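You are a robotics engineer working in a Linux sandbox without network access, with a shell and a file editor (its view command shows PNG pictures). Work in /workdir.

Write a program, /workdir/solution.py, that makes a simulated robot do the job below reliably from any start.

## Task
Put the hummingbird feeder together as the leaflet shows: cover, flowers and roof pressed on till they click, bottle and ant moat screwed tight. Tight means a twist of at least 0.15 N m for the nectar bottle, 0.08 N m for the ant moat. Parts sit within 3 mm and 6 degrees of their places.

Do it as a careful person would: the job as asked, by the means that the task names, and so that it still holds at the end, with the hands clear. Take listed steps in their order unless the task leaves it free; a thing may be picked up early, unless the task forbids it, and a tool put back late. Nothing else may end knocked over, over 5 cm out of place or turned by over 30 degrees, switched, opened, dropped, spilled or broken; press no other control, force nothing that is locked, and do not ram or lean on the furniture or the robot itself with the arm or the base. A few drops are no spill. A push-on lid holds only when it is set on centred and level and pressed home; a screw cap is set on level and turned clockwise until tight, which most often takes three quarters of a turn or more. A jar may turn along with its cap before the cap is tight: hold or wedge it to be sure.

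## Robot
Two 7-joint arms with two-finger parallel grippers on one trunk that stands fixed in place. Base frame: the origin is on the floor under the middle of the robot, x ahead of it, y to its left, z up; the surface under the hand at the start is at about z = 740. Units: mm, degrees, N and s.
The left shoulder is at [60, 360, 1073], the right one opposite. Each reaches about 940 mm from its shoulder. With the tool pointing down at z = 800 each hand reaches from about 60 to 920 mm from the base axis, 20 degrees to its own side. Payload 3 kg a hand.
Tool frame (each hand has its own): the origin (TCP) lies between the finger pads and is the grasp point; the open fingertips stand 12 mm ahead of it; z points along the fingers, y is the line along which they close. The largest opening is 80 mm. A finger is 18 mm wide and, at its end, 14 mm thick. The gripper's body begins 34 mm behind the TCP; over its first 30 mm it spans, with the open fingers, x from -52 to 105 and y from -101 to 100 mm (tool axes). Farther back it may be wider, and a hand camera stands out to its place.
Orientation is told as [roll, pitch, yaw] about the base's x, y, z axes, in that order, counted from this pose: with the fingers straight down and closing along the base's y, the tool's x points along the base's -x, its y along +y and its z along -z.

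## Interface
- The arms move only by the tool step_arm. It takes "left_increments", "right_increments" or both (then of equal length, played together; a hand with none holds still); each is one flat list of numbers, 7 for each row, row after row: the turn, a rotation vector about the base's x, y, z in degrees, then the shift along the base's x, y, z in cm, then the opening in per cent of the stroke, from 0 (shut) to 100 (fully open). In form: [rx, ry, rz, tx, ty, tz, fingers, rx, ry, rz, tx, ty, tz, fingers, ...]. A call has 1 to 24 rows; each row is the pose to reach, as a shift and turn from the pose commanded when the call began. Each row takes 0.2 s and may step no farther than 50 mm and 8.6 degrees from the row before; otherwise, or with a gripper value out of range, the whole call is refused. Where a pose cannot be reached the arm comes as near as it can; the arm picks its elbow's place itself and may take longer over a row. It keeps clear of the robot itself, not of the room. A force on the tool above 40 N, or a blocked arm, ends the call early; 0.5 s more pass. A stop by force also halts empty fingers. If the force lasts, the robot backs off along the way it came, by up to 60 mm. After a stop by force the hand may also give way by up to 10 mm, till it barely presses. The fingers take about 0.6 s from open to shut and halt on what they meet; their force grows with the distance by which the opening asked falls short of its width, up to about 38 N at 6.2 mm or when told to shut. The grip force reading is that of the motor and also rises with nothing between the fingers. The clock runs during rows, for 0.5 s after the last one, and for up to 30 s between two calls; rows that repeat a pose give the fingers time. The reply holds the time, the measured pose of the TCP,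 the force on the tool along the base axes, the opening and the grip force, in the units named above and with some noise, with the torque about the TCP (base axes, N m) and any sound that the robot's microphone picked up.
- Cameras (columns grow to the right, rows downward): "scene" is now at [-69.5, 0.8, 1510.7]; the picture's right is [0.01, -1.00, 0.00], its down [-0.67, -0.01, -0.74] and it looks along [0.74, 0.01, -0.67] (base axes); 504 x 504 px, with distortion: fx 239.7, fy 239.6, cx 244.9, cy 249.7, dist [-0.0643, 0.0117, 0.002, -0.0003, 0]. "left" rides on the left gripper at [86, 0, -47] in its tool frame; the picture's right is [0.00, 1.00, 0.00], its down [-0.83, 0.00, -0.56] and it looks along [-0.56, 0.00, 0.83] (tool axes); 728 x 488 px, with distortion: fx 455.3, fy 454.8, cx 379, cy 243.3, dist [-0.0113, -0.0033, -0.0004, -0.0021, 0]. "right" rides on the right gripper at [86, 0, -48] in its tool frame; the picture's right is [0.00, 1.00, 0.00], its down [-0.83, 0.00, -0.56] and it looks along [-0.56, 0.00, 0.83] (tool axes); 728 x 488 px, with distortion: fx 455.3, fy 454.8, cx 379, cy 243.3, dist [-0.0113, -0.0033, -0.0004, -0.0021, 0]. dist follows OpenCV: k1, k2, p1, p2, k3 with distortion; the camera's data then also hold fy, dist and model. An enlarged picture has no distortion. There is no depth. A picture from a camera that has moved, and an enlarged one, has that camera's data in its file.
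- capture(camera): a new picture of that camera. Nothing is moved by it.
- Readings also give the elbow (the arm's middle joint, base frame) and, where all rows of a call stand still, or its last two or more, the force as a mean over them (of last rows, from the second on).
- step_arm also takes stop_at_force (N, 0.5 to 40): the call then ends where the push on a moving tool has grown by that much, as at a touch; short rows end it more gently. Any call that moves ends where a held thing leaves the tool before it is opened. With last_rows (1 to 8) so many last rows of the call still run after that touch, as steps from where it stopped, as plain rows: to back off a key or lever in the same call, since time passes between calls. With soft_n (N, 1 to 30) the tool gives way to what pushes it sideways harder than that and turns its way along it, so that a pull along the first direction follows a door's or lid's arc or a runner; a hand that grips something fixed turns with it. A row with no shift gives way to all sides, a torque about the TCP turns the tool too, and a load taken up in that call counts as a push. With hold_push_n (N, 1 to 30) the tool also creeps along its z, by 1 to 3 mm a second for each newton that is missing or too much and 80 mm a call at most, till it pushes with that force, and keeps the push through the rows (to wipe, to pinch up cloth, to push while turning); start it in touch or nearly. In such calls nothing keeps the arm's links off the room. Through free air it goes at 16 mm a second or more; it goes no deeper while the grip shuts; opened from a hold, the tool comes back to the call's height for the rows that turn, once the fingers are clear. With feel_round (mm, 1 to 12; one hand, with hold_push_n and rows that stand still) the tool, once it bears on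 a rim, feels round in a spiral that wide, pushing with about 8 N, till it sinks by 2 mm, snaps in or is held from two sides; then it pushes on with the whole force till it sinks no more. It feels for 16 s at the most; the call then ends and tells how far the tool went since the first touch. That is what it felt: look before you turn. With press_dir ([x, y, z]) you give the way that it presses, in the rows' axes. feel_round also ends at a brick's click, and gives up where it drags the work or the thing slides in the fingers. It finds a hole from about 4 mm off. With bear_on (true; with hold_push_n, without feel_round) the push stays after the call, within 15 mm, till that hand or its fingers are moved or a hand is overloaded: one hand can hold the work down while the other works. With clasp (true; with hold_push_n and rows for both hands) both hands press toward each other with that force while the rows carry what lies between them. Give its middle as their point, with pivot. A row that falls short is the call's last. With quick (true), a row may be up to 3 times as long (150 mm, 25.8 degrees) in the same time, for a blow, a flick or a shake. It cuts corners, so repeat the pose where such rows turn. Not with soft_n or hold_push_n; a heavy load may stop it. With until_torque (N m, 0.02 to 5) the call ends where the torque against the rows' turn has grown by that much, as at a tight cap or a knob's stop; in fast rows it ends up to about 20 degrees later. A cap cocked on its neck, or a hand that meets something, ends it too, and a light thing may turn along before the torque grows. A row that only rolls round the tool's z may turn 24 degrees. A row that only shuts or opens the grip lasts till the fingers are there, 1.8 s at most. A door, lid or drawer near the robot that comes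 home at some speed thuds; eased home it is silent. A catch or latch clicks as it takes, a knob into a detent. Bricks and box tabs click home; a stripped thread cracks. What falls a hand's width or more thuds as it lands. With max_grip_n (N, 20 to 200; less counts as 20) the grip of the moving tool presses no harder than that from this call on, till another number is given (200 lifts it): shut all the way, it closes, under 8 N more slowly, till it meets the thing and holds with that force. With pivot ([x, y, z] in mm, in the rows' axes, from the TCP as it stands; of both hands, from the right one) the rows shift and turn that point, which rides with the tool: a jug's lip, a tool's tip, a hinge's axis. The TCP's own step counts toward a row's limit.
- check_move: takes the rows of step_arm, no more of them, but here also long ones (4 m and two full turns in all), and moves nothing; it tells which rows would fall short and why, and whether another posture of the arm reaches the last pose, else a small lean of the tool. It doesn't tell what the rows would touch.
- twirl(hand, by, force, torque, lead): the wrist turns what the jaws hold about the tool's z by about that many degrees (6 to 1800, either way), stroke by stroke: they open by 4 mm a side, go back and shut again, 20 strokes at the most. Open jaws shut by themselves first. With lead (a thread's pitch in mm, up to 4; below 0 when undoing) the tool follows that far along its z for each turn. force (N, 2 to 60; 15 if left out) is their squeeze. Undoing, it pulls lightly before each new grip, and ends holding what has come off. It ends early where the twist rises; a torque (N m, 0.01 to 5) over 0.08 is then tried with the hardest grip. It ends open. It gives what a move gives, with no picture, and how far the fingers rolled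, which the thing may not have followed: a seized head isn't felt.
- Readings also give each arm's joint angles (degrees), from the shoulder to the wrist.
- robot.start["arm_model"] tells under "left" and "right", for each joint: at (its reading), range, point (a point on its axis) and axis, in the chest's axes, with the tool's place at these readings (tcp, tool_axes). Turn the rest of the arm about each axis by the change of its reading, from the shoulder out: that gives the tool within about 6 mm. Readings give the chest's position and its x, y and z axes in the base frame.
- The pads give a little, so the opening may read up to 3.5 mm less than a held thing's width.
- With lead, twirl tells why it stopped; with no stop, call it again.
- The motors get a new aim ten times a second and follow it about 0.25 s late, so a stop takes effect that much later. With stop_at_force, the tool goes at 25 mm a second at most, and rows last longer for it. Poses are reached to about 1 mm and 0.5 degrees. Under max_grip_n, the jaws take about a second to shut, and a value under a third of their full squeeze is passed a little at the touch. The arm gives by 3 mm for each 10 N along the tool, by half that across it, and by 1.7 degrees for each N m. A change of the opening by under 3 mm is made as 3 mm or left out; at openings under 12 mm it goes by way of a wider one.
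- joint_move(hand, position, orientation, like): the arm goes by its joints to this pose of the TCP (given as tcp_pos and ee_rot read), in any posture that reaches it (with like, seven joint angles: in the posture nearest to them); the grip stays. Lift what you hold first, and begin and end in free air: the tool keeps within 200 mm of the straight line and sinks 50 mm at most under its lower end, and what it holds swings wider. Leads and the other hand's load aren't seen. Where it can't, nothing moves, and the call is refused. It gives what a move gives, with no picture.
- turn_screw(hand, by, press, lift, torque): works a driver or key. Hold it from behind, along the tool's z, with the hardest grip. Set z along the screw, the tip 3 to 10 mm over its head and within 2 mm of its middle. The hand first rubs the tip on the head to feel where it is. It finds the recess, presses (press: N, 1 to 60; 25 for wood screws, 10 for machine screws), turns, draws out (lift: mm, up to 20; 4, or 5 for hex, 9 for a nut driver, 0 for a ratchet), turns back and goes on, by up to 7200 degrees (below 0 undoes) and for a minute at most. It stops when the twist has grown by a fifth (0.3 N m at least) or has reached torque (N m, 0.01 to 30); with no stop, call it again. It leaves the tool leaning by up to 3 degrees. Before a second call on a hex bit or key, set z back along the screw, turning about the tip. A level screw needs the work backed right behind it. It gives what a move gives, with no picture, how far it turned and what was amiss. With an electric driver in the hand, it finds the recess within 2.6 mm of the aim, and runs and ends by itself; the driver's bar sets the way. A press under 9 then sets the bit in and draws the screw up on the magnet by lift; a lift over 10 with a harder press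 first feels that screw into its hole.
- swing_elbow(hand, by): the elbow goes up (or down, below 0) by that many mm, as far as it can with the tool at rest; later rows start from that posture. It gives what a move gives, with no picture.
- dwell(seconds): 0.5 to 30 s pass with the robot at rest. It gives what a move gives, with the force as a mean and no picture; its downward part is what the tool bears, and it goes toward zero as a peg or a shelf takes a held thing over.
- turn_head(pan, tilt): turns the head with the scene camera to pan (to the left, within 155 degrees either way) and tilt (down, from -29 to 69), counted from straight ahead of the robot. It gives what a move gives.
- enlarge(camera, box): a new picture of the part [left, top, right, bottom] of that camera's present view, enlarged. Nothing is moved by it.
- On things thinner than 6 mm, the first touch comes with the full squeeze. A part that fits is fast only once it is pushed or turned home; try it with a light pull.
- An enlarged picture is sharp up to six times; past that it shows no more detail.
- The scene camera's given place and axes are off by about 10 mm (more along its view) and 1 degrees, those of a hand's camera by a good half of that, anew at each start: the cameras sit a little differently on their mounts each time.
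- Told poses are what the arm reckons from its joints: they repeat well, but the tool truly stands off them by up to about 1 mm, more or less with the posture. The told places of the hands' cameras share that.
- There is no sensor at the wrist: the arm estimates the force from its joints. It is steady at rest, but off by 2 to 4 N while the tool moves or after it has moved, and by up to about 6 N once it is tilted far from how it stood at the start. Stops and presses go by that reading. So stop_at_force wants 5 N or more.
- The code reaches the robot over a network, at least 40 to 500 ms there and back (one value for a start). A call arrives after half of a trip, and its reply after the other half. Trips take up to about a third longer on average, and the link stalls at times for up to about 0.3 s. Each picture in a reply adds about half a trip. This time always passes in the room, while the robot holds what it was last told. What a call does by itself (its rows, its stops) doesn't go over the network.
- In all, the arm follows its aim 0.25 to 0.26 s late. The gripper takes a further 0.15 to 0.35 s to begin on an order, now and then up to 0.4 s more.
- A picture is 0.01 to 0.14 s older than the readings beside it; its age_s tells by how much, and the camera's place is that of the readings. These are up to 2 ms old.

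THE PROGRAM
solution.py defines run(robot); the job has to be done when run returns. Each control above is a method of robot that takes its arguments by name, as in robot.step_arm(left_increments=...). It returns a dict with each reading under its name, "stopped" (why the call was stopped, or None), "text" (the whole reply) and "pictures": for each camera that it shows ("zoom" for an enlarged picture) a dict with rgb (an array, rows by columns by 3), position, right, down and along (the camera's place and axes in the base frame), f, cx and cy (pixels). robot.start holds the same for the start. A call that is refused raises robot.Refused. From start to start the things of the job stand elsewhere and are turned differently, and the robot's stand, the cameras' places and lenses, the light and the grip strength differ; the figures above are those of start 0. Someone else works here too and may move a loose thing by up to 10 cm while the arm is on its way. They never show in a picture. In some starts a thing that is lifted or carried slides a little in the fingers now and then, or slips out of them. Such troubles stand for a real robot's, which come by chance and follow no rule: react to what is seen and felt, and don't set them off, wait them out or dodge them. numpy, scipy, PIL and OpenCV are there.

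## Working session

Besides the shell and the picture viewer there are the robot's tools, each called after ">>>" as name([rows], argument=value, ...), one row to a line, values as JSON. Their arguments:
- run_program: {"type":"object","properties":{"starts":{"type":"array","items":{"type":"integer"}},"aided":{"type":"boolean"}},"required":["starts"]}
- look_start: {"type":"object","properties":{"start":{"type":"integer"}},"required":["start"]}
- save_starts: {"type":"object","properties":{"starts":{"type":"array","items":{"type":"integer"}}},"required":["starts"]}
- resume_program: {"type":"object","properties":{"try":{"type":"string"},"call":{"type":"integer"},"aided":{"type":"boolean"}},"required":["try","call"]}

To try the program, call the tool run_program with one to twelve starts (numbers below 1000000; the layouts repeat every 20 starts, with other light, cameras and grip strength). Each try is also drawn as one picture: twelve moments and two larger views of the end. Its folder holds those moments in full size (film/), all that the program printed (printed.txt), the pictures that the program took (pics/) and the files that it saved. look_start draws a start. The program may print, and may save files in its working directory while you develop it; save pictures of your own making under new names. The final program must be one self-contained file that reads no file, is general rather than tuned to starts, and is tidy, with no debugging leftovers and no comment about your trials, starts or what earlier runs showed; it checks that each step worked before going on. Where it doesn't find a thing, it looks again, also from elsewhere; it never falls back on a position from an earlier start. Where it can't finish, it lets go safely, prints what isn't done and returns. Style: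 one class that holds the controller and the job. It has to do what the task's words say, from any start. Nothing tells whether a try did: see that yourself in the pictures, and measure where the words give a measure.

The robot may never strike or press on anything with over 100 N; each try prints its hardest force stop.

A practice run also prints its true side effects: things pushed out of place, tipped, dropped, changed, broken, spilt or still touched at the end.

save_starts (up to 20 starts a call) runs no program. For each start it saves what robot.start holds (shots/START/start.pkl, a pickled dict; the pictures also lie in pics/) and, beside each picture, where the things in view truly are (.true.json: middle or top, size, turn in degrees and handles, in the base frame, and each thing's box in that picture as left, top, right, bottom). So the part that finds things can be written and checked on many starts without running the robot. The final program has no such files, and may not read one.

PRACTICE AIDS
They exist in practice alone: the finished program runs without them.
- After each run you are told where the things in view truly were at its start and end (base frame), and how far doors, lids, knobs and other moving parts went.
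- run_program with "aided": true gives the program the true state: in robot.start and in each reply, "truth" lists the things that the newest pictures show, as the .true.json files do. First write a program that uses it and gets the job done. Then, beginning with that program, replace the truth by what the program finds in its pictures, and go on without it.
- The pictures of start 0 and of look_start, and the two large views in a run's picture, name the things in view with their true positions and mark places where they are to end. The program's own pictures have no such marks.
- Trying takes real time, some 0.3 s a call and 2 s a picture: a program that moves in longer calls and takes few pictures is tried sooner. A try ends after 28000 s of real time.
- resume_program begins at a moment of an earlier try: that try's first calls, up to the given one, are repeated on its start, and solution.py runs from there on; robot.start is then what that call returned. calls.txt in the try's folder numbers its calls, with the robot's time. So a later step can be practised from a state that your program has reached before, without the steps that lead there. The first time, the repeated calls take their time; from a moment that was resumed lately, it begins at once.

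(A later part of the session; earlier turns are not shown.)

```bash
cd /workdir && cat src/d_plan.py
```

```text
# ------------------------------------------------------------------ planning


def facts(**values):
    defaults = dict(base=None, seat=0.0, rim=0.0, depths=(0,), tilts=(0,), stand=4.0, count=1,
                    squeeze=0.0, push=0.0)
    return SimpleNamespace(**{**defaults, **values})


# base, seat: the part that it goes on, and its height on that part when home.
# entry, touch: its heights over the seat where it can first be hit, and where it comes to rest.
# grip, rim, depths: where the pads take it. width, openings, squeeze: the jaws' gaps for that.
# tilts, stand: how it can lie, and about how far over the table. push: the force to fit it with.
PARTS = {
    "basin": facts(entry=12, touch=0, grip=28, rim=54.4, width=2.2, openings=(26,), stand=0),
    "ring": facts(base="basin", seat=10.5, entry=23.5, touch=0, grip=13, rim=85, depths=(0, 3),
                  width=6.8, openings=(13.5,), stand=9),
    "cover": facts(base="basin", seat=28, entry=6, touch=1.3, grip=27, depths=(2.5,), width=38.8,
                   openings=(56,), push=29),
    "bottle": facts(base="cover", seat=19, entry=17, touch=9, grip=110, depths=(3,), width=55.2,
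                    openings=(74,), tilts=(0, 90), push=28),
    "roof": facts(base="bottle", seat=118, entry=10, touch=1.3, grip=28, depths=(5.5,), width=25.7,
                  openings=(44,), tilts=(0, 130), push=29),
    "moat": facts(base="roof", seat=34, entry=12, touch=3, grip=28, depths=(8,), width=49.7,
                  openings=(66,), tilts=(0, 51, 90), push=12),
    "washer": facts(base="cover", seat=14.5, entry=26, touch=19, grip=14.5, width=23.5,
                    openings=(42,), squeeze=23.5, stand=9),
    "flower": facts(base="cover", seat=8, entry=9, touch=1, grip=15.4, depths=(4, 6, 8, 10),
                    width=28.6, openings=(40, 35), tilts=(0, 49), count=5, push=27),
}
FURNISHINGS = dict.fromkeys(("leaflet", "perch tray", "flower tray"), facts(stand=0))
THINGS = {**PARTS, **FURNISHINGS}
STROKE = 252.0  # three and a half fifths of a turn, so that a feeder turning along shows it


def easy_yaw(hand, place):
    """The yaw at which the wrist is in the middle of its travel."""
    return bearing(place - SHOULDER[hand]) + MIDDLE_TWIST[hand]


def wrist_of(tool):
    return carried(tool, (0, 0, -210))


def slant_of(tool):
    return tilt_of(tool @ POINT_DOWN)


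def twist_of(hand, tool):
    yaw = bearing(uprighted(tool @ POINT_DOWN)[:3, 0])
    return wrapped(yaw - easy_yaw(hand, wrist_of(tool)))


def stretch_of(hand, tool):
    x, y, z = (wrist_of(tool) - SHOULDER[hand]) @ tool[:3, :3]
    return np.hypot(z, np.hypot(x, y) - 88)


def reachable(hand, tool):
    return 265 <= stretch_of(hand, tool) <= 700 and abs(twist_of(hand, tool)) <= 135 - slant_of(tool)


def glide(hand, start, end, step=45.0):
    """Eased poses from start to end, turning the way that the wrist can go."""
    first, last = (np.r_[tool[:3, 3], lean_of(-tool[:3, 2]),
                         easy_yaw(hand, wrist_of(tool)) + twist_of(hand, tool)]
                   for tool in (start, end))
    change = last - first
    rows = max(length(change[:3]) / step, (length(change[3:6]) + abs(change[6])) / 8)
    if length(change) < 0.05:
        return []
    shares = np.cumsum([1, 1] if rows < 1 else [0.3, 0.7, *[1] * int(rows - 1), 0.7, 0.3])
    return [tool_pose(values[:3], values[6], values[3:6])
            for values in first + np.outer(shares / shares[-1], change)]


def hand_boxes(opening, load=None):
    """Boxes in the tool frame round the hand, its cameras, its fingers and what it holds."""
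    boxes = [((-32, -103, -115), (32, 103, -34)), ((-53, -50, -88), (-28, 50, -46)),
             ((30, -20, -102), (112, 20, -46)), ((-46, -46, -160), (46, 90, -108)),
             ((-110, -110, -320), (110, 110, -150))]
    for x, inner, outer, back, front in ((9, 0, 14.5, -7, 12.5), (10, 3, 21, -16, -7),
                                         (11, 3, 28, -34, -16)):
        boxes += [((-x, side * (opening / 2 + inner), back), (x, side * (opening / 2 + outer), front))
                  for side in (-1, 1)]
    if load is not None:
        boxes.append((load.min(0), load.max(0)))
    boxes = np.array(boxes, float)
    return boxes.mean(1), abs(boxes[:, 1] - boxes[:, 0]) / 2


def clearance(tool, boxes, points, most=30.0):
    """The least gap from the boxes to these points and to the table, told up to most."""
    centres, halves = boxes
    lowest = tool[2, 3] + (centres @ tool[2, :3] - halves @ abs(tool[2, :3])).min()
    local = (points[points[:, 2] > lowest - most] - tool[:3, 3]) @ tool[:3, :3]
    excess = abs(local[length(local[:, :2]) < 260, None] - centres) - halves
    gaps = length(np.maximum(excess, 0)) + np.minimum(excess.max(2), 0)
    return min(gaps.min(initial=most), lowest - TABLE)


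def tightness(gap):
    """The cost of working with so little room."""
    return np.inf if gap < -0.5 else 0.4 * max(5 - gap, 0) ** 2


def grips(thing):
    """The tool's poses in the part's frame for taking hold of it, each with a cost."""
    part = PARTS[thing.kind]
    if tilt_of(thing.pose) < 8:
        angles, pitches = np.arange(0, 360, 9 if part.rim else 18), [0]
    else:
        skews = np.add.outer([0, 180], [0, -12, 12, -24, 24]).ravel()
        angles, pitches = bearing(thing.pose[2]) + skews, range(-48, 49, 6)
    for angle, pitch, depth, side in product(angles, pitches, part.depths, {part.rim, -part.rim}):
        grip = spin(angle) @ pose((0, side, part.grip), (0, pitch, 0)) @ rise(depth) @ POINT_DOWN
        slant = slant_of(thing.pose @ grip)
        across_petals = thing.kind == "flower" and abs(wrapped(angle, 36)) < 9
        if slant < 50:
            yield grip, (0.7 * (depth - part.depths[0]) + (slant ** 2 + pitch ** 2) / 150
                         + 1.5 * across_petals)


def placing(hand, kind, grip, seat, points, near=None):
    """The best turn about the seat's axis for setting a part on with this grip, and its cost."""
    part = PARTS[kind]
    boxes = hand_boxes(part.width + 9)
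    wanted = STROKE / 2 + 4 if kind in ("bottle", "moat") else 0
    choices = []
    for turn in range(0, 360, 6):
        tool = seat @ spin(turn) @ rise(part.touch + 2) @ grip
        if reachable(hand, tool) and reachable(hand, rise(part.entry + 50) @ tool):
            cost = abs(twist_of(hand, tool) - wanted) / (10 if wanted else 100)
            choices.append((cost + (0 if near is None else length(turn_between(near, tool)) / 30),
                            turn, tool))
    best = SimpleNamespace(cost=np.inf)
    for cost, turn, tool in sorted(choices, key=lambda choice: choice[0]):
        if cost < best.cost:
            cost += tightness(clearance(tool, boxes, points, 5))
        if cost < best.cost:
            best = SimpleNamespace(cost=cost, tool=seat @ spin(turn) @ grip)
    return best
```

```bash
cd /workdir && sed -n 1,420p src/e_job.py
```

```text
# ----------------------------------------------------------------------- job

PARKED = {"left": tool_pose((380, 600, 1050)), "right": tool_pose((380, -520, 1050))}
LOOKOUTS = [
    {"left": tool_pose((450, 400, 1150)), "right": tool_pose((360, -140, 1150))},
    {"left": tool_pose((560, 250, 1130), -90), "right": tool_pose((520, -260, 1130), 90)},
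    {"left": tool_pose((540, 520, 1120), -160), "right": tool_pose((560, 0, 1120), 170)},
]
CALIBRATION = [(-130, (0, 0, 130), 0), (-45, (-30, 40, 190), 0), (45, (0, -40, 130), 15),
               (130, (0, 0, 130), 0), (130, (-50, 0, 170), -15)]
SEEN = 0.5  # the least merit at which a picture counts as showing a thing
ATTEMPTS = 7


class FeederAssembly:
    """Drives the arms, keeps track of the things on the table and builds the feeder."""

    def __init__(self, robot):
        self.robot = robot
        self.readings = dict(robot.start)
        self.aim = {hand: self.tool(hand) for hand in SHOULDER}
        self.opening = dict.fromkeys(SHOULDER, 80.0)
        self.mounts = {}
        self.hand = "left"
        self.sounds = ""
        self.things = []
        self.last_seen = {}
        self.surveys = 0
        self.work = None
        self.grip = None
        self.ports = list(PORTS)

    # -- moving

    def call(self, control, **arguments):
        reply = getattr(self.robot, control)(**arguments)
        self.readings.update(reply)
        self.sounds += f" {reply.get('heard') or ''}"
        return reply

    def tool(self, hand=None):
        hand = hand or self.hand
        frame = pose(self.readings[f"{hand}_tcp_pos"])
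        frame[:3, :3] = Rotation.from_euler("xyz", self.readings[f"{hand}_ee_rot"], True).as_matrix()
        return frame @ POINT_DOWN

    def play(self, poses, **options):
        """Send the poses to the working arm as rows; tells whether it went through them all."""
        hand = self.hand
        for first in range(0, len(poses), 21):
            rows = []
            for goal in poses[first:first + 21]:
                rows += [*turn_between(self.aim[hand], goal), *(goal - self.aim[hand])[:3, 3] / 10,
                         self.opening[hand] / 0.8]
            reply = self.call("step_arm", **{f"{hand}_increments": list(map(float, rows))}, **options)
            if reply["stopped"] or "out of reach" in reply["text"]:
                self.aim[hand] = self.tool()
                return False
            self.aim[hand] = goal
        return True

    def move(self, *goals, step=45.0):
        """Go through free air, then correct the reckoning of the commanded pose."""
        corners = [self.tool(), *goals]
        poses = [tool for start, end in zip(corners, goals)
                 for tool in glide(self.hand, start, end, step)]
        if not self.play(poses):
            raise RuntimeError("the arm was stopped on its way")
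        aim, tool = self.aim[self.hand], self.tool()
        shift, turn = (tool - aim)[:3, 3], turn_between(aim, tool)
        share = 1.0 if length(shift) > 1.3 or length(turn) > 0.9 else 0.3
        self.aim[self.hand] = pose(aim[:3, 3] + share * shift, share * turn) @ pose(-aim[:3, 3]) @ aim

    def lift(self, height):
        self.move(rise(height) @ self.tool(), step=15.0)

    def use(self, hand):
        """Make this the working hand, with the other out of its way."""
        if hand != self.hand:
            self.travel(PARKED[self.hand])
            self.hand = hand

    def boxes(self):
        if self.grip is None:
            return hand_boxes(self.opening[self.hand])
        return hand_boxes(PARTS[self.work.kind].width, carried(inverse(self.grip), self.work.shape.bulk))

    def obstacles(self, but=None):
        held = None if self.grip is None else self.work
        return np.vstack([np.zeros((0, 3))] + [carried(thing.pose, thing.shape.bulk) for thing
                                               in self.things if thing is not but and thing is not held])

    def travel(self, goal):
        """Go to the goal on the lowest way that clears everything."""
        start, boxes, points = self.tool(), self.boxes(), self.obstacles()
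        far = length((goal - start)[:2, 3]) > 120 and self.grip is None
        for level in np.arange(900 if far else min(start[2, 3], goal[2, 3]), 1150, 12):
            corners = [rise(max(level - tool[2, 3], 0)) @ tool for tool in (start, goal)]
            if all(clearance(tool, boxes, points, 16) > 15 for tool in glide(self.hand, *corners, 20)):
                break
        self.move(*corners, goal)

    def feel(self, goal, step):
        """Creep to the goal until something is touched; gives the distance that is left."""
        for _ in range(2):
            start = self.tool()
            if self.play(glide(self.hand, start, goal, step), stop_at_force=7):
                break
            if length((goal - self.tool())[:3, 3]) < 4.5:
                break
        return length((goal - self.tool())[:3, 3])

    def jaws(self, opening):
        self.opening[self.hand] = opening
        self.play([self.aim[self.hand]])

    def push(self, force, turn=0.0, axis=None):
        """Press along the tool with this force, turning about the upright through axis if asked."""
        aim = self.aim[self.hand]
        pivot = aim[:3, 3] if axis is None else axis
        poses = [aim] * (4 if turn else 12) + [
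            pose(pivot, (0, 0, angle)) @ pose(-pivot) @ aim
            for angle in np.linspace(0, turn, int(np.ceil(abs(turn) / 8.4)) + 1)[1:]]
        pressed = self.play(poses, hold_push_n=force)
        if pressed:
            tool = self.tool()
            self.aim[self.hand] = tool @ rise(0.52 * force)  # the arm gives by that much
            self.play([tool @ rise(0.26 * force), tool @ rise(0.5)])
        return pressed

    def holds(self):
        width = self.readings[f"{self.hand}_grip_width"]
        return width > 0.4 and abs(width - PARTS[self.work.kind].width) < 4

    def release(self):
        self.grip = None
        self.jaws(min(PARTS[self.work.kind].width + 9, PARTS[self.work.kind].openings[0]))

    # -- seeing

    def look(self):
        rows, columns = self.robot.start["pictures"][self.hand]["rgb"].shape[:2]
        picture = self.call("enlarge", camera=self.hand, box=[0, 0, columns, rows])["pictures"]["zoom"]
        if self.grip is not None:
            self.work.pose = self.tool() @ inverse(self.grip)
        return make_view(picture, self.mounts.get(self.hand, np.eye(4)), self.tool(),
                         self.readings[f"{self.hand}_grip_width"])

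    def look_from(self, goal):
        """Take a picture from the nearest pose to the goal that is in reach and clear."""
        boxes, points = self.boxes(), self.obstacles()
        for _ in range(80):
            outward = unit((goal[:3, 3] - SHOULDER[self.hand]) * [1, 1, 0])
            stretch = stretch_of(self.hand, goal)
            if not 270 < stretch < 695:
                goal = pose(outward * (8 if stretch < 400 else -8)) @ goal
            elif clearance(goal, boxes, points) < 25:
                goal = rise(10) @ goal
        self.travel(goal)
        return self.look()

    def look_at(self, place, height, twist=None):
        """Take a picture straight down on this place."""
        twist = np.clip(twist_of(self.hand, self.tool()), -125, 125) if twist is None else twist
        return self.look_from(tool_pose(place + height * UP, easy_yaw(self.hand, place) + twist)
                              @ pose((-30, 0, 0)))

    def around_of(self, thing):
        """The other things that may hide a part of this one."""
        return [other for other in self.things if other is not thing and other.shape.solids
                and length((other.pose - thing.pose)[:2, 3]) < other.shape.girth + thing.shape.girth + 120]

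    def loose(self, kind):
        return [thing for thing in self.things if thing.kind == kind and not thing.fitted]

    def fitted(self, kind):
        return next(thing for thing in self.things if thing.fitted
                    and thing.kind.replace("crown", "cover") == kind)

    def missing(self, kind):
        return THINGS[kind].count - sum(thing.kind.replace("crown", "cover") == kind
                                        for thing in self.things) - self.absorbed(kind)

    def absorbed(self, kind):
        return 5 * (kind == "flower" and any(thing.kind == "crown" for thing in self.things))

    def forget(self, thing):
        self.things = [other for other in self.things if other is not thing]
        self.last_seen[thing.kind] = middle(thing)

    def observe(self, thing, view, radius=12.0):
        """Find a loose thing again near its place; tells whether the view shows it."""
        others, centre = self.around_of(thing), middle(thing) * [1, 1, 0]
        frames = [pose(-centre) @ thing.pose]
        if thing.kind in PARTS:
            level = carried(thing.pose, thing.shape.edges)[:, 2].min()
            frames += rests(thing.kind, level, PARTS[thing.kind].tilts)
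        step = np.clip(thing.shape.radius / 20, 1.5, 4)
        found = recognise(thing.kind, view, frames, centre + disc(radius, step), step,
                          resting_slack(thing.kind), others, tries=3)
        if found.merit >= SEEN:
            thing.pose, thing.merit = found.pose, found.merit
            self.refine(thing, [view])
        return found.merit >= SEEN

    def refine(self, thing, views):
        slack = resting_slack(thing.kind)
        if tilt_of(thing.pose) < 5:
            thing.pose, slack[3:5] = uprighted(thing.pose), (0.01, 0.01)
        fit(thing, views, slack, self.around_of(thing), reach=1.5)

    def review(self, views, things, radius=12.0):
        """Check loose things in the view that shows each best, and forget those that are gone."""
        for thing in things:
            shares = [exposure(thing, view, self.around_of(thing)) for view in views]
            if not thing.fitted and max(shares) > 0.3:
                if not self.observe(thing, views[np.argmax(shares)], radius) and max(shares) > 0.7:
                    self.forget(thing)

    def discover(self, views, least):
        """Search the views for whatever is missing."""
        for kind, known in THINGS.items():
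            count = self.missing(kind)
            found = [thing for view in views if count for thing in candidates(
                kind, view, TABLE + known.stand, known.tilts, known.count + 2, self.things)]
            for thing in sorted(found, key=lambda thing: tilt_of(thing.pose) / 900 - thing.merit):
                if self.missing(kind) and thing.merit >= least and not self.overlaps(thing):
                    self.things.append(thing)

    def overlaps(self, thing):
        return any((other.kind in PARTS or other.fitted) == (thing.kind in PARTS)
                   and length((middle(other) - middle(thing))[:2])
                   < 0.65 * (other.shape.girth + thing.shape.girth) for other in self.things)

    def survey(self):
        """Look over the whole table with both hands, each time from other places."""
        lookouts, views = LOOKOUTS[self.surveys % len(LOOKOUTS)], []
        for hand in sorted(lookouts, key=lambda hand: hand != self.hand):
            self.use(hand)
            self.opening[hand] = 80.0
            self.travel(lookouts[hand])
            views.append(self.look())
        self.surveys += 1
        self.review(views, list(self.things), 28.0)
        self.discover(views, 0.45)

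    def search(self, kind):
        """Look for a missing part round where it was last seen, then everywhere."""
        for twist in (None, -90, 90) if kind in self.last_seen else ():
            if self.missing(kind):
                self.discover([self.look_at(self.last_seen[kind], 240, twist)], 0.6)
        for _ in LOOKOUTS:
            if self.missing(kind):
                self.survey()
        if not self.loose(kind):
            raise RuntimeError(f"no {kind} is to be seen")

    def calibrate(self, basin):
        """Work out how the working hand's camera sits on its mount, from views of the basin."""
        top, others = carried(basin.pose, 34 * UP), self.around_of(basin)
        basin.pose, views, shifts = pose((*top[:2], TABLE)), [], []
        self.opening[self.hand] = 80.0
        for twist, offset, pitch in CALIBRATION:
            views.append(self.look_from(pose(top) @ spin(easy_yaw(self.hand, top) + twist)
                                        @ pose(turn=(0, pitch, 0)) @ tool_pose(offset)))
            frames = [rise(height) @ basin.pose for height in range(-12, 13, 3)]
            found = recognise("basin", views[-1], frames, disc(32, 2), 2, [5, 5, 4, 1, 1, 3], others)
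            shifts.append((found.pose - basin.pose)[:3, 3])
            if found.merit < 0.6:
                self.forget(basin)
                raise RuntimeError("the basin is not where it was seen")
        mount = fit(basin, views, [10, 10, 1, 0.01, 0.01, 3], others, reach=2, shifts=shifts)
        if min(merit(basin, view, others) for view in views) < 0.6:
            self.forget(basin)
            raise RuntimeError("the views of the basin do not agree")
        self.mounts[self.hand] = mount

    def locate_feeder(self, kind, view, radius=6.0, turned_too=False):
        """Measure one fitted part and shift the whole feeder with it; tells whether it is seen."""
        thing = self.fitted(kind)
        others, place = self.around_of(thing), thing.pose[:3, 3] * [1, 1, 0]
        if radius > 20 or turned_too:
            others = [other for other in others if not other.fitted or turned_too]
        turns = np.arange(-36, 36, 4) if turned_too and thing.shape.period else [0]
        frames = [pose(-place) @ thing.pose @ spin(turn) for turn in turns]
        step = max(1.5, radius / 40)
        found = recognise(thing.kind, view, frames, place + disc(radius, step), step,
                          [4, 4, 0.3, 0.01, 0.01, 4], others, tries=2)
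        if found.merit >= SEEN:
            change = found.pose @ inverse(thing.pose)
            change[2, 3] = 0
            for other in self.things:
                if other.fitted:
                    other.pose = change @ other.pose
        return found.merit >= SEEN

    def find_feeder(self, kind, view):
        """Make sure of the feeder's place, looking round for it if this view does not show it."""
        if self.locate_feeder(kind, view):
            return True
        for twist in (None, -90, 90):
            view = self.look_at(middle(self.fitted(kind)), 260, twist)
            if self.locate_feeder(kind, view, 120.0, turned_too=True):
                return False
        raise RuntimeError("the feeder is not to be seen")

    def locate_held(self, view):
        """Measure how the part sits in the fingers."""
        work, tool = self.work, self.tool()
        slack = [3, 0.7, 3, 1.5, 5, 8 if work.kind == "flower" else 1.5]
        shifts = disc(10, 1.25)[:, [0, 2, 1]] @ tool[:3, :3].T
        frames = [tool @ pose(turn=(0, pitch, 0)) @ inverse(self.grip) for pitch in range(-24, 25, 6)]
        fit(work, [view], slack, axes=tool, reach=2)
        found = recognise(work.kind, view, frames, shifts, 1.25, slack, axes=tool, tries=2)
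        work.merit = merit(work, view)
        if found.merit > work.merit + 0.05:
            work.pose, work.merit = found.pose, found.merit
        if work.merit < 0.35:
            raise RuntimeError(f"the {work.kind} is not to be seen in the fingers")
        self.grip = inverse(work.pose) @ tool

    # -- handling

    def seat(self, kind):
        """Where the part belongs."""
        part = PARTS[kind]
        if part.base is None:
            return pose(self.site)
        offset = self.ports[0] if kind == "flower" else 0 * UP
        return self.fitted(part.base).pose @ pose(offset + part.seat * UP)

    def plan_pick(self, things, hands):
        """The cheapest way for one of the hands to take one of the things and set it on."""
        options, best, placings = [], SimpleNamespace(cost=np.inf), {}
        for thing, hand in product(things, hands):
            for grip, cost in grips(thing):
                tool = thing.pose @ grip
                if all(reachable(hand, at) for at in (tool, tool @ rise(-110), rise(120) @ tool)):
                    cost += abs(twist_of(hand, tool)) / 90 + stretch_of(hand, tool) / 100
                    cost += length(turn_between(self.tool(), tool)) / 60 if hand == self.hand else 3
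                    cost += 2 * (tilt_of(thing.pose) > 8 or thing.pose[2, 3] > TABLE + 5.5)
                    options += [SimpleNamespace(cost=cost + 2 * k, thing=thing, hand=hand, tool=tool,
                                                grip=grip, opening=opening)
                                for k, opening in enumerate(PARTS[thing.kind].openings)]
        points = {id(thing): self.obstacles(thing) for thing in things}
        for option in sorted(options, key=lambda option: option.cost):
            thing, boxes = option.thing, hand_boxes(option.opening)
            own = carried(thing.pose, thing.shape.bulk)
            for cloud, bonus in ((points[id(thing)], 0), (own, 2.5)):
                if option.cost < best.cost:
                    option.cost += tightness(bonus + min(clearance(option.tool @ rise(-back), boxes,
                                                                   cloud, 5) for back in (0, 15, 35)))
            if option.cost < best.cost:
                key = option.hand, *option.grip[2].round(1)
                if key not in placings:
                    placings[key] = placing(option.hand, thing.kind, option.grip, self.seat(thing.kind),
                                            points[id(thing)]).cost
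                option.cost += placings[key]
                best = min(best, option, key=lambda option: option.cost)
        if best.cost == np.inf:
            raise RuntimeError(f"there is no way to take hold of the {things[0].kind}")
        return best

    def fetch(self, kind):
        """Go to a loose part, look at it from high and from low, and lift it."""
        if self.missing(kind):
            self.search(kind)
        plan, views = self.plan_pick(self.loose(kind), self.mounts), []
        thing = plan.thing
        self.use(plan.hand)
        for standoff in (110, 35, 35, 35):
            self.opening[self.hand] = plan.opening
            self.travel(plan.tool @ rise(-standoff))
            views.append(self.look())
            before = middle(thing)
            if not self.observe(thing, views[-1]):
                self.forget(thing)
                raise RuntimeError(f"the {kind} is not where it was seen")
            if standoff > 50:
                self.review(views, [other for other in self.things if other is not thing and length(
                    (other.pose - thing.pose)[:2, 3]) < other.shape.girth + 110])
            elif length(middle(thing) - before) < 2.5:
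                self.refine(thing, views[-2:])
            plan = self.plan_pick([thing], [self.hand])
            above = plan.tool @ rise(-35)
            if length((above - self.tool())[:3, 3]) < 9 and length(turn_between(above, self.tool())) < 10:
                break
        else:
            raise RuntimeError(f"the {kind} does not keep still")
        self.opening[self.hand] = plan.opening
        self.move(above, plan.tool @ rise(-25))
        if self.feel(plan.tool, 4) > 2.5:
            raise RuntimeError(f"the fingers met something at the {kind}")
        self.work = thing
        self.jaws(PARTS[kind].squeeze)
        self.grip = inverse(thing.pose) @ self.tool()
        self.grip = pose(self.grip[:3, 1] * self.off_centre()) @ self.grip
        if self.holds():
            self.lift(30)
        if not self.holds():
            raise RuntimeError(f"the fingers did not get the {kind}")

    def off_centre(self):
        """How far along the closing line the jaws have drawn the part to their middle."""
        part, side = PARTS[self.work.kind], self.grip[:3, 3] @ self.grip[:3, 1]
        centre = np.sign(side) * (84.1 if self.work.kind == "ring" else part.rim)
        return centre + part.grip * self.grip[2, 1] - side

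    def deliver(self, attempt):
        """Carry the held part over its place, measure both, and lower it until it rests."""
        kind, part = self.work.kind, PARTS[self.work.kind]
        hover = rise(part.entry + (85 if kind == "ring" else 45))
        near = None
        for _ in range(4):
            plan = placing(self.hand, kind, self.grip, self.seat(kind), self.obstacles(), near)
            if plan.cost == np.inf:
                raise RuntimeError(f"there is no way to set the {kind} on")
            shift = (hover @ plan.tool - self.tool())[:3, 3]
            if near is not None and length(shift) < 14 and length(turn_between(near, plan.tool)) < 12:
                break
```

```bash
cd /workdir && sed -n 421,900p src/e_job.py; cat dev/debug.py dev/build.sh
```

```text
            self.travel(hover @ plan.tool)
            view, near = self.look(), self.tool()
            if not self.holds():
                raise RuntimeError(f"the {kind} has slipped out")
            self.locate_held(view)
            if part.base and not self.find_feeder(part.base, view):
                near = None
        else:
            raise RuntimeError(f"the {kind} does not come to rest over its place")
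        nudge = pose(around(1.0, 3)[attempt % 3] * (attempt > 1))
        self.move(hover @ plan.tool, rise(part.entry + 5) @ nudge @ plan.tool, step=20.0)
        height = self.feel(rise(part.touch - 2.5) @ nudge @ plan.tool, 2) + part.touch - 2.5
        self.work.pose = self.tool() @ inverse(self.grip)
        if not self.holds():
            raise RuntimeError(f"the {kind} has slipped out")
        if height > (part.touch + part.entry) / 2:
            raise RuntimeError(f"the {kind} stops {height:.1f} mm over its place")
        self.work.fitted = True

    def inspect(self, gap=0.0, view=None):
        """Check that the part is on its place, at most gap above it; gives that height."""
        work, part = self.work, PARTS[self.work.kind]
        top = carried(self.seat(work.kind), work.shape.height * UP)
        view = view or self.look_at(top, 170 if part.rim else 105)
        while part.base and not self.find_feeder(part.base, view):
            view = self.look_at(carried(self.seat(work.kind), work.shape.height * UP), 130)
        seat, others = self.seat(work.kind), self.around_of(work)
        frames = [rise(height) @ seat @ spin(turn) for height in np.arange(0, gap + 1, 2.0)
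                  for turn in np.arange(0, work.shape.period or 1, 6 if part.rim else 12)]
        found = recognise(work.kind, view, frames, disc(6, 1), 1.2, [3, 3, 2, 2, 2, 6], others, tries=3)
        x, y, z = (found.pose - seat)[:3, 3]
        if found.merit < SEEN - 0.1 or np.hypot(x, y) > 2.8 or z > gap + 2.5 or tilt_of(found.pose) > 6 + gap:
            work.fitted = False
            raise RuntimeError(f"the {work.kind} is not on its place")
        work.pose = pose((x, y, z if gap else 0)) @ seat @ spin(
            bearing((inverse(seat) @ found.pose)[:3, 0]))
        return z

    def click(self):
        """Press until the part is heard to snap in."""
        for force in (PARTS[self.work.kind].push, 30, 30):
            if "snap" not in self.sounds:
                self.push(force)
        if "snap" not in self.sounds:
            raise RuntimeError(f"the {self.work.kind} does not click")

    def leave(self):
        if self.grip is not None:
            self.release()
        self.lift(45)

    # -- the steps

    def choose_site(self, basin):
        """A free spot for the feeder that both arms reach well."""
        points = self.obstacles(basin)
        spots = np.stack(np.meshgrid(np.arange(420, 640, 10.0), np.arange(-120, 380, 10.0), [TABLE]),
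                         -1).reshape(-1, 3)
        room = [cKDTree(np.vstack([points[points[:, 2] > level, :2], [(0, 9999)]])).query(spots[:, :2])[0]
                - need for level, need in ((0, 95), (TABLE + 75, 140))]
        reach = [730 - length((spots - shoulder)[:, :2]) for shoulder in SHOULDER.values()]
        near = [length((spots - shoulder)[:, :2]) - 350 for shoulder in SHOULDER.values()]
        margin = np.minimum(np.min(room + reach + near, axis=0), 55)
        return spots[np.argmax(margin - 0.03 * length(spots - (480, 60, TABLE)))]

    def stand_basin(self, attempt):
        if self.grip is None and self.missing("basin"):
            self.search("basin")
        if self.grip is None and not self.mounts:
            basin = self.loose("basin")[0]
            self.use(min(SHOULDER, key=lambda hand: length(basin.pose[:3, 3] - SHOULDER[hand])))
            self.calibrate(basin)
        if self.grip is None:
            basin = self.loose("basin")[0]
            self.site = self.choose_site(basin)
            if length(basin.pose[:3, 3] - self.site) > 15:
                self.fetch("basin")
        if self.grip is not None:
            self.deliver(attempt)
            self.work.fitted = False
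            self.leave()
        basin, self.work = self.loose("basin")[0], None
        for hand in SHOULDER:
            if hand not in self.mounts:
                self.use(hand)
                self.calibrate(basin)
        basin.fitted = True
        self.surveys = 0
        self.survey()

    def set_on(self, kind, attempt):
        """Bring the part to its place, unless it is there already."""
        if self.work is None:
            self.fetch(kind)
        if not self.work.fitted:
            self.sounds = ""
            self.deliver(attempt)

    def lay_in(self, kind, attempt):
        self.set_on(kind, attempt)
        self.leave()
        self.inspect()

    def press_on(self, kind, attempt):
        self.set_on(kind, attempt)
        self.click()
        self.leave()
        self.inspect()

    def plug_in(self, kind, attempt):
        self.set_on(kind, attempt)
        self.leave()
        self.inspect(gap=4)
        top = carried(self.work.pose, self.work.shape.height * UP)
        tool = tool_pose(top + 12.5 * UP, easy_yaw(self.hand, top) + twist_of(self.hand, self.tool()))
        self.opening[self.hand] = 0.0
        self.move(rise(40) @ tool, rise(8) @ tool)
        self.feel(rise(-4) @ tool, 2)
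        self.click()
        self.opening[self.hand] = 0.0
        self.leave()
        self.opening[self.hand] = 40.0
        self.inspect()
        self.ports.pop(0)
        if not self.ports:
            cover = self.fitted("cover")
            cover.kind, cover.shape = "crown", SHAPES["crown"]
            self.things = [thing for thing in self.things if thing.kind != "flower"]

    def screw_on(self, kind, attempt):
        """Turn the part clockwise, pressing down, until it takes the whole feeder round with it.

        The push sets the twist at which the basin slips on the table, about twice what is asked.
        """
        self.set_on(kind, attempt)
        work, part, firm = self.work, PARTS[kind], False
        if self.grip is not None and slant_of(self.tool()) < 8:
            self.push(10, -STROKE, self.seat(kind)[:3, 3])
        for _ in range(12):
            self.grip = None
            self.jaws(part.openings[0])
            self.lift(50)
            place = carried(work.pose, (part.grip + part.depths[0]) * UP)
            yaw = easy_yaw(self.hand, place) + STROKE / 2
            self.travel(tool_pose(place + 60 * UP, yaw))
            view, before = self.look(), self.fitted("cover").pose
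            if not self.locate_feeder("cover", view, 8.0, turned_too=True):
                self.find_feeder("cover", view)
                firm = False
                continue
            along = abs(wrapped(turn_between(before, self.fitted("cover").pose)[2], 72))
            if self.inspect(part.touch + 2, view) < 1.6 and firm and along > 15:
                return
            tool = tool_pose(carried(work.pose, (part.grip + part.depths[0]) * UP), yaw)
            self.move(rise(45) @ tool)
            if self.feel(tool, 5) > 2.5:
                raise RuntimeError(f"the fingers met something at the {kind}")
            self.jaws(0.0)
            firm = self.holds() and self.push(part.push, -STROKE) and self.holds()
        raise RuntimeError(f"the {kind} does not get tight")

    def recover(self):
        """After a mishap: draw back, keeping hold of a part that is still well in the fingers."""
        work = self.work
        if work is not None and not (self.grip is not None and self.holds()):
            self.grip = None
            if not work.fitted:
                self.forget(work)
                self.last_seen[work.kind] = self.tool()[:3, 3] * [1, 1, 0] + TABLE * UP
                self.work = None
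            self.jaws(max(self.readings[f"{self.hand}_grip_width"], PARTS[work.kind].openings[0]))
        elif work is not None:
            work.fitted = False
        if self.tool()[2, 3] < 1040:
            self.lift(40)

    def carry_out(self, step, *kind):
        """Do one step, recovering from mishaps; tells whether it got done."""
        for attempt in range(ATTEMPTS):
            try:
                if attempt:
                    self.recover()
                step(*kind, attempt)
                self.work = None
                return True
            except (RuntimeError, self.robot.Refused) as trouble:
                print(f"Trying again: {trouble}.")
        return False

    def run(self):
        steps = [("basin", self.stand_basin), ("perch ring", self.lay_in, "ring"),
                 ("cover", self.press_on, "cover"),
                 *[(f"flower {number}", self.plug_in, "flower") for number in range(1, 6)],
                 ("washer", self.lay_in, "washer"), ("bottle", self.screw_on, "bottle"),
                 ("roof", self.press_on, "roof"), ("ant moat", self.screw_on, "moat")]
        self.hand = "right"
        self.travel(PARKED["right"])
        self.hand = "left"
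        while steps and self.carry_out(*steps[0][1:]):
            steps.pop(0)
        self.travel(PARKED[self.hand])
        print("Not done: " + ", ".join(step[0] for step in steps) if steps else "The feeder is assembled.")


def run(robot):
    FeederAssembly(robot).run()


# ---- development logging
import time as _time, pickle as _pickle, traceback as _tb, functools as _ft, os as _os
np.set_printoptions(suppress=True, linewidth=220, precision=1)
_LOG = open('log.txt', 'w'); _S = SimpleNamespace(job=None, n=0, calls=0, view=None, depth=0, truth=[], t0=_time.process_time())
_os.makedirs('v', exist_ok=True)
_NAME = {'basin': 'feeder basin', 'ring': 'perch ring', 'washer': 'neck washer', 'cover': 'feeder cover', 'crown': 'feeder cover', 'flower': 'feeder flower', 'bottle': 'nectar bottle', 'roof': 'copper roof', 'moat': 'ant moat'}
_H = {'basin': 34, 'ring': 11, 'washer': 5, 'cover': 36, 'crown': 36, 'flower': 24, 'bottle': 128, 'roof': 46, 'moat': 62}
def _log(*a):
    print('%6.1f c%d' % (_S.job.readings['time'], _S.calls), ' ' * _S.depth, *a, file=_LOG, flush=True)
def _desc(t):
    s = '%s %s T%.1f y%.0f m%.2f' % (t.kind, t.pose[:3, 3], tilt_of(t.pose), bearing(t.pose[:3, 0]), t.merit)
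    c = [o for o in _S.truth if o['name'] == _NAME.get(t.kind)]
    if c:
        p = carried(t.pose, UP * _H[t.kind] / 2); o = min(c, key=lambda o: length(p - o['centre']))
        s += ' ERR %s trueT%d y%d' % (p - o['centre'], o['tilt'], o['yaw'])
    return s
def _flush():
    if _S.view is None: return
    v, rgb, n = _S.view; _S.view = None
    im = rgb.copy(); im[v.free == 0] //= 2
    for t in _S.job.things:
        px = project(v, middle(t))[0]
        if not (-300 < px[0] < 1000 and -300 < px[1] < 800): continue
        for x, y in project(v, contour(t, v, _S.job.around_of(t) if t.kind in PARTS else [])[0])[0]:
            if 0 < x < 728 and 0 < y < 488: cv2.circle(im, (int(x * 8), int(y * 8)), 5, (0, 255, 0) if t is not _S.job.work else (0, 255, 255), -1, cv2.LINE_AA, 3)
    cv2.putText(im, str(n), (5, 22), 0, .8, (255, 255, 255), 2)
    cv2.imwrite('v/%03d.jpg' % n, im[..., ::-1], [1, 88])
def _state(j):
    cp = lambda t: dict(kind=t.kind, pose=t.pose.copy(), fitted=t.fitted, merit=t.merit, work=t is j.work)
    return dict(things=[cp(t) for t in j.things], **{k: _pickle.loads(_pickle.dumps(v)) for k, v in vars(j).items() if k not in ('robot', 'readings', 'things', 'work')})
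_call = FeederAssembly.call
def _call2(self, control, **kw):
    _flush()
    r = _call(self, control, **kw); _S.calls += 1; h = self.hand
    t = r.get('truth')
    if t and control == 'enlarge': _S.truth = t['things'] if isinstance(t, dict) else t
    _S.reply = r
    if control == 'step_arm':
        o = {k: v for k, v in kw.items() if 'incr' not in k}
        extra = [l[:260] for l in r['text'].split('\n') if not l.startswith(('left_', 'right_', 'time', 'chest', 'head', 'left joints', 'right joints', 'stops so', 'truth'))]
        if o or extra or len(kw[h + '_increments']) == 7:
            _log('ARM', h, o, r[h + '_tcp_pos'], r[h + '_ee_rot'], 'F', r[h + '_wrist_force'], 'M', r[h + '_moment'], 'w', r[h + '_grip_width'], [e.replace('the force on the tool changed by as much as was asked; the commanded pose now lies on the row\'s line, as far along as the tool got', 'touch') for e in extra])
        j = r[h + '_joint angles']
        if abs(j[6]) > 155 or abs(j[4]) > 150 or j[5] < 5 or j[5] > 205: _log('JOINTS', j)
    return r
FeederAssembly.call = _call2
_look = FeederAssembly.look
def _look2(self):
    v = _look(self); _S.n += 1; pic = _S.reply['pictures']['zoom']
    _S.view = v, pic['rgb'], _S.n
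    _pickle.dump(dict(pic={**pic, 'rgb': cv2.imencode('.png', pic['rgb'])[1]}, tool=self.tool(), width=self.readings[self.hand + '_grip_width'], truth=_S.truth, state=_state(self)), open('v/%03d.pkl' % _S.n, 'wb'))
    _log('LOOK', _S.n, self.hand, self.tool()[:3, 3], 'tw%.0f sl%.0f' % (twist_of(self.hand, self.tool()), slant_of(self.tool())), 'j7', self.readings[self.hand + '_joint angles'][6], 'cpu%.0f' % (_time.process_time() - _S.t0))
    return v
FeederAssembly.look = _look2
def _wrap(name, after=None, before=None):
    f = getattr(FeederAssembly, name)
    def g(self, *a, **k):
        if before: before(self, *a)
        _S.depth += 1
        try: r = f(self, *a, **k)
        except Exception as e:
            if not getattr(e, 'logged', 0): _log('RAISE', name, repr(e)); e.logged = 1
            if not isinstance(e, RuntimeError): _tb.print_exc(file=_LOG)
            raise
        finally: _S.depth -= 1
        if after: after(self, r, *a)
        return r
    setattr(FeederAssembly, name, g)
def _step(s, step, *a):
    _log('=====', step.__name__, *a); _pickle.dump(_state(s), open('v/state_c%d.pkl' % _S.calls, 'wb'))
_wrap('carry_out', before=_step)
_wrap('observe', lambda s, r, t, *a: _log('observe', r, _desc(t)))
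_wrap('discover', lambda s, r, *a: [_log('known', _desc(t)) for t in s.things if not t.fitted])
_wrap('calibrate', lambda s, r, t: _log('mount', s.mounts[s.hand][:3, 3], _desc(t)))
_wrap('locate_feeder', lambda s, r, k, *a: _log('feeder', r, _desc(s.fitted(k)), 'merit %.2f' % _S.last.merit))
_wrap('locate_held', lambda s, r, *a: _log('held', _desc(s.work), 'change', (_S.g @ inverse(s.grip))[:3, 3], turn_between(np.eye(4), _S.g @ inverse(s.grip))), lambda s, *a: setattr(_S, 'g', s.grip) or setattr(_S, 'g', s.grip))
_wrap('plan_pick', lambda s, r, *a: _log('plan', r.hand, _desc(r.thing), 'cost%.1f open%.0f slant%.0f pitch%.0f gz%.1f tw%.0f' % (r.cost, r.opening, slant_of(r.tool), slant_of(r.grip), r.grip[2, 3], twist_of(r.hand, r.tool))))
_wrap('inspect', lambda s, r, *a: _log('inspect z%.1f' % r, _desc(_S.last)))
_wrap('choose_site', lambda s, r, *a: _log('site', r))
_wrap('forget', lambda s, r, t: _log('FORGET', _desc(t)))
_wrap('deliver', lambda s, r, *a: _log('delivered', _desc(s.work), 'over seat', (s.work.pose - s.seat(s.work.kind))[:3, 3]))
for _n in ('fetch', 'recover', 'search', 'click', 'move'): _wrap(_n)
_recognise = recognise
def recognise(*a, **k):
    _S.last = _recognise(*a, **k); return _S.last
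def run(robot):
    j = _S.job = FeederAssembly(robot)
    try: RESUME
    except NameError: j.run()
    else:
        st = RESUME
        for k, v in st.items():
            if k != 'things': setattr(j, k, v)
        for d in st['things']:
            t = body(d['kind'], d['pose']); t.fitted = d['fitted']; j.things.append(t)
        resume(j)
    finally: _flush()
#!/bin/bash
cd /workdir; cat src/[a-e]_*.py > solution.py
[ "$1" = final ] || cat dev/debug.py >> solution.py
python3 -c "
import ast;ast.parse(open('/workdir/solution.py').read())"; wc -l solution.py
```

```bash
cd /workdir && sed -i 's/^        self.ports = list(PORTS)$/        self.site = None\n        self.ports = list(PORTS)/' src/e_job.py && dev/build.sh
```

```text
1402 solution.py
```

>>> run_program(starts=[17,0], aided=true)

```text
start 17: the program ran to its end; ended at 378 s after 176 calls; force stops 0; side effects: none; picture: runs/020_start17/film.png
truly, at the start (base frame, mm): feeder basin middle [581.0, 138.0, 757.0], turned -156.0 degrees; perch ring middle [611.0, 507.0, 757.0], turned -98.0 degrees; neck washer middle [521.0, 373.0, 754.0], turned -98.0 degrees; feeder cover middle [663.0, -51.0, 762.0], turned -90.0 degrees; feeder flower middle [536.0, -14.0, 759.0], turned -90.0 degrees; feeder flower middle [524.0, -92.0, 756.0], turned -13.0 degrees; feeder flower middle [379.0, -22.0, 752.0], turned 154.0 degrees; feeder flower middle [523.0, -193.0, 756.0], turned 13.0 degrees; feeder flower middle [535.0, -238.0, 759.0], turned 2.0 degrees; nectar bottle middle [677.0, -161.0, 808.0], turned -90.0 degrees; copper roof middle [645.0, 356.0, 769.0], turned -98.0 degrees; ant moat middle [617.0, -231.0, 775.0], turned -90.0 degrees; flower tray middle [617.0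, -126.0, 751.0], turned -90.0 degrees; perch tray middle [604.0, 462.0, 748.0], turned -98.0 degrees
truly, at the end (base frame, mm): feeder basin middle [439.0, 149.0, 757.0], turned 85.0 degrees; perch ring middle [440.0, 149.0, 756.0], turned -147.0 degrees; neck washer middle [521.0, 373.0, 754.0], turned -98.0 degrees; feeder cover middle [439.0, 149.0, 786.0], turned -90.0 degrees; feeder flower middle [536.0, -14.0, 759.0], turned -90.0 degrees; feeder flower middle [524.0, -92.0, 756.0], turned -13.0 degrees; feeder flower middle [379.0, -22.0, 752.0], turned 154.0 degrees; feeder flower middle [523.0, -193.0, 756.0], turned 13.0 degrees; feeder flower middle [535.0, -238.0, 759.0], turned 2.0 degrees; nectar bottle middle [677.0, -161.0, 808.0], turned -90.0 degrees; copper roof middle [645.0, 356.0, 769.0], turned -98.0 degrees; ant moat middle [617.0, -231.0, 775.0], turned -90.0 degrees; yellow t-shirt middle [560.0, 802.0, 762.0], its own corners (two of the hem, then the upper outer ends) [[583.0, 751.0, 743.0], [554.0, 806.0, 742.0], [622.0, 834.0, 741.0], [445.0, 758.0, 741.0]], the middle of its top edge [525.0, 847.0, 742.0], 22% lying open; perch tray middle [604.0, 462.0, 748.0], turned -98.0 degrees
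Trying again: the basin is not where it was seen.
Trying again: the feeder is not to be seen.
Trying again: the feeder is not to be seen.
Trying again: the feeder is not to be seen.
Trying again: the feeder is not to be seen.
Trying again: the feeder is not to be seen.
Trying again: the feeder is not to be seen.
Trying again: the feeder is not to be seen.
Not done: cover, flower 1, flower 2, flower 3, flower 4, flower 5, washer, bottle, roof, ant moat

start 0: the program ran to its end; ended at 351 s after 171 calls; force stops 0; side effects: none; picture: runs/020_start0/film.png
truly, at the start (base frame, mm): feeder basin middle [689.0, 187.0, 757.0], turned -169.0 degrees; perch ring middle [701.0, 520.0, 757.0], turned -78.0 degrees; neck washer middle [662.0, 364.0, 754.0], turned -78.0 degrees; feeder cover middle [769.0, -64.0, 762.0], turned -96.0 degrees; feeder flower middle [647.0, -13.0, 759.0], turned -96.0 degrees; feeder flower middle [659.0, -88.0, 756.0], turned 50.0 degrees; feeder flower middle [518.0, -128.0, 752.0], turned -80.0 degrees; feeder flower middle [471.0, -43.0, 752.0], turned -101.0 degrees; feeder flower middle [623.0, -236.0, 759.0], turned -4.0 degrees; nectar bottle middle [772.0, -175.0, 808.0], turned -96.0 degrees; copper roof middle [784.0, 389.0, 769.0], turned -78.0 degrees; ant moat middle [705.0, -238.0, 775.0], turned -96.0 degrees; perch tray middle [710.0, 476.0, 748.0], turned -78.0 degrees; flower tray middle [716.0, -133.0, 751.0], turned -96.0 degrees
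truly, at the end (base frame, mm): feeder basin middle [450.0, 122.0, 757.0], turned 53.0 degrees; perch ring middle [452.0, 122.0, 756.0], turned -127.0 degrees; neck washer middle [662.0, 364.0, 754.0], turned -78.0 degrees; feeder cover middle [450.0, 122.0, 786.0], turned -48.0 degrees; feeder flower middle [647.0, -13.0, 759.0], turned -96.0 degrees; feeder flower middle [659.0, -88.0, 756.0], turned 50.0 degrees; feeder flower middle [518.0, -128.0, 752.0], turned -80.0 degrees; feeder flower middle [471.0, -43.0, 752.0], turned -101.0 degrees; feeder flower middle [623.0, -236.0, 759.0], turned -4.0 degrees; nectar bottle middle [772.0, -175.0, 808.0], turned -96.0 degrees; copper roof middle [784.0, 389.0, 769.0], turned -78.0 degrees; ant moat middle [705.0, -238.0, 775.0], turned -96.0 degrees; yellow t-shirt middle [660.0, 802.0, 762.0], its own corners (two of the hem, then the upper outer ends) [[683.0, 751.0, 743.0], [654.0, 806.0, 742.0], [722.0, 834.0, 741.0], [545.0, 758.0, 741.0]], the middle of its top edge [625.0, 847.0, 742.0], 22% lying open
Trying again: the feeder is not to be seen.
Trying again: the feeder is not to be seen.
Trying again: the feeder is not to be seen.
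Trying again: the feeder is not to be seen.
Trying again: the feeder is not to be seen.
Trying again: the feeder is not to be seen.
Trying again: the feeder is not to be seen.
Not done: cover, flower 1, flower 2, flower 3, flower 4, flower 5, washer, bottle, roof, ant moat
```

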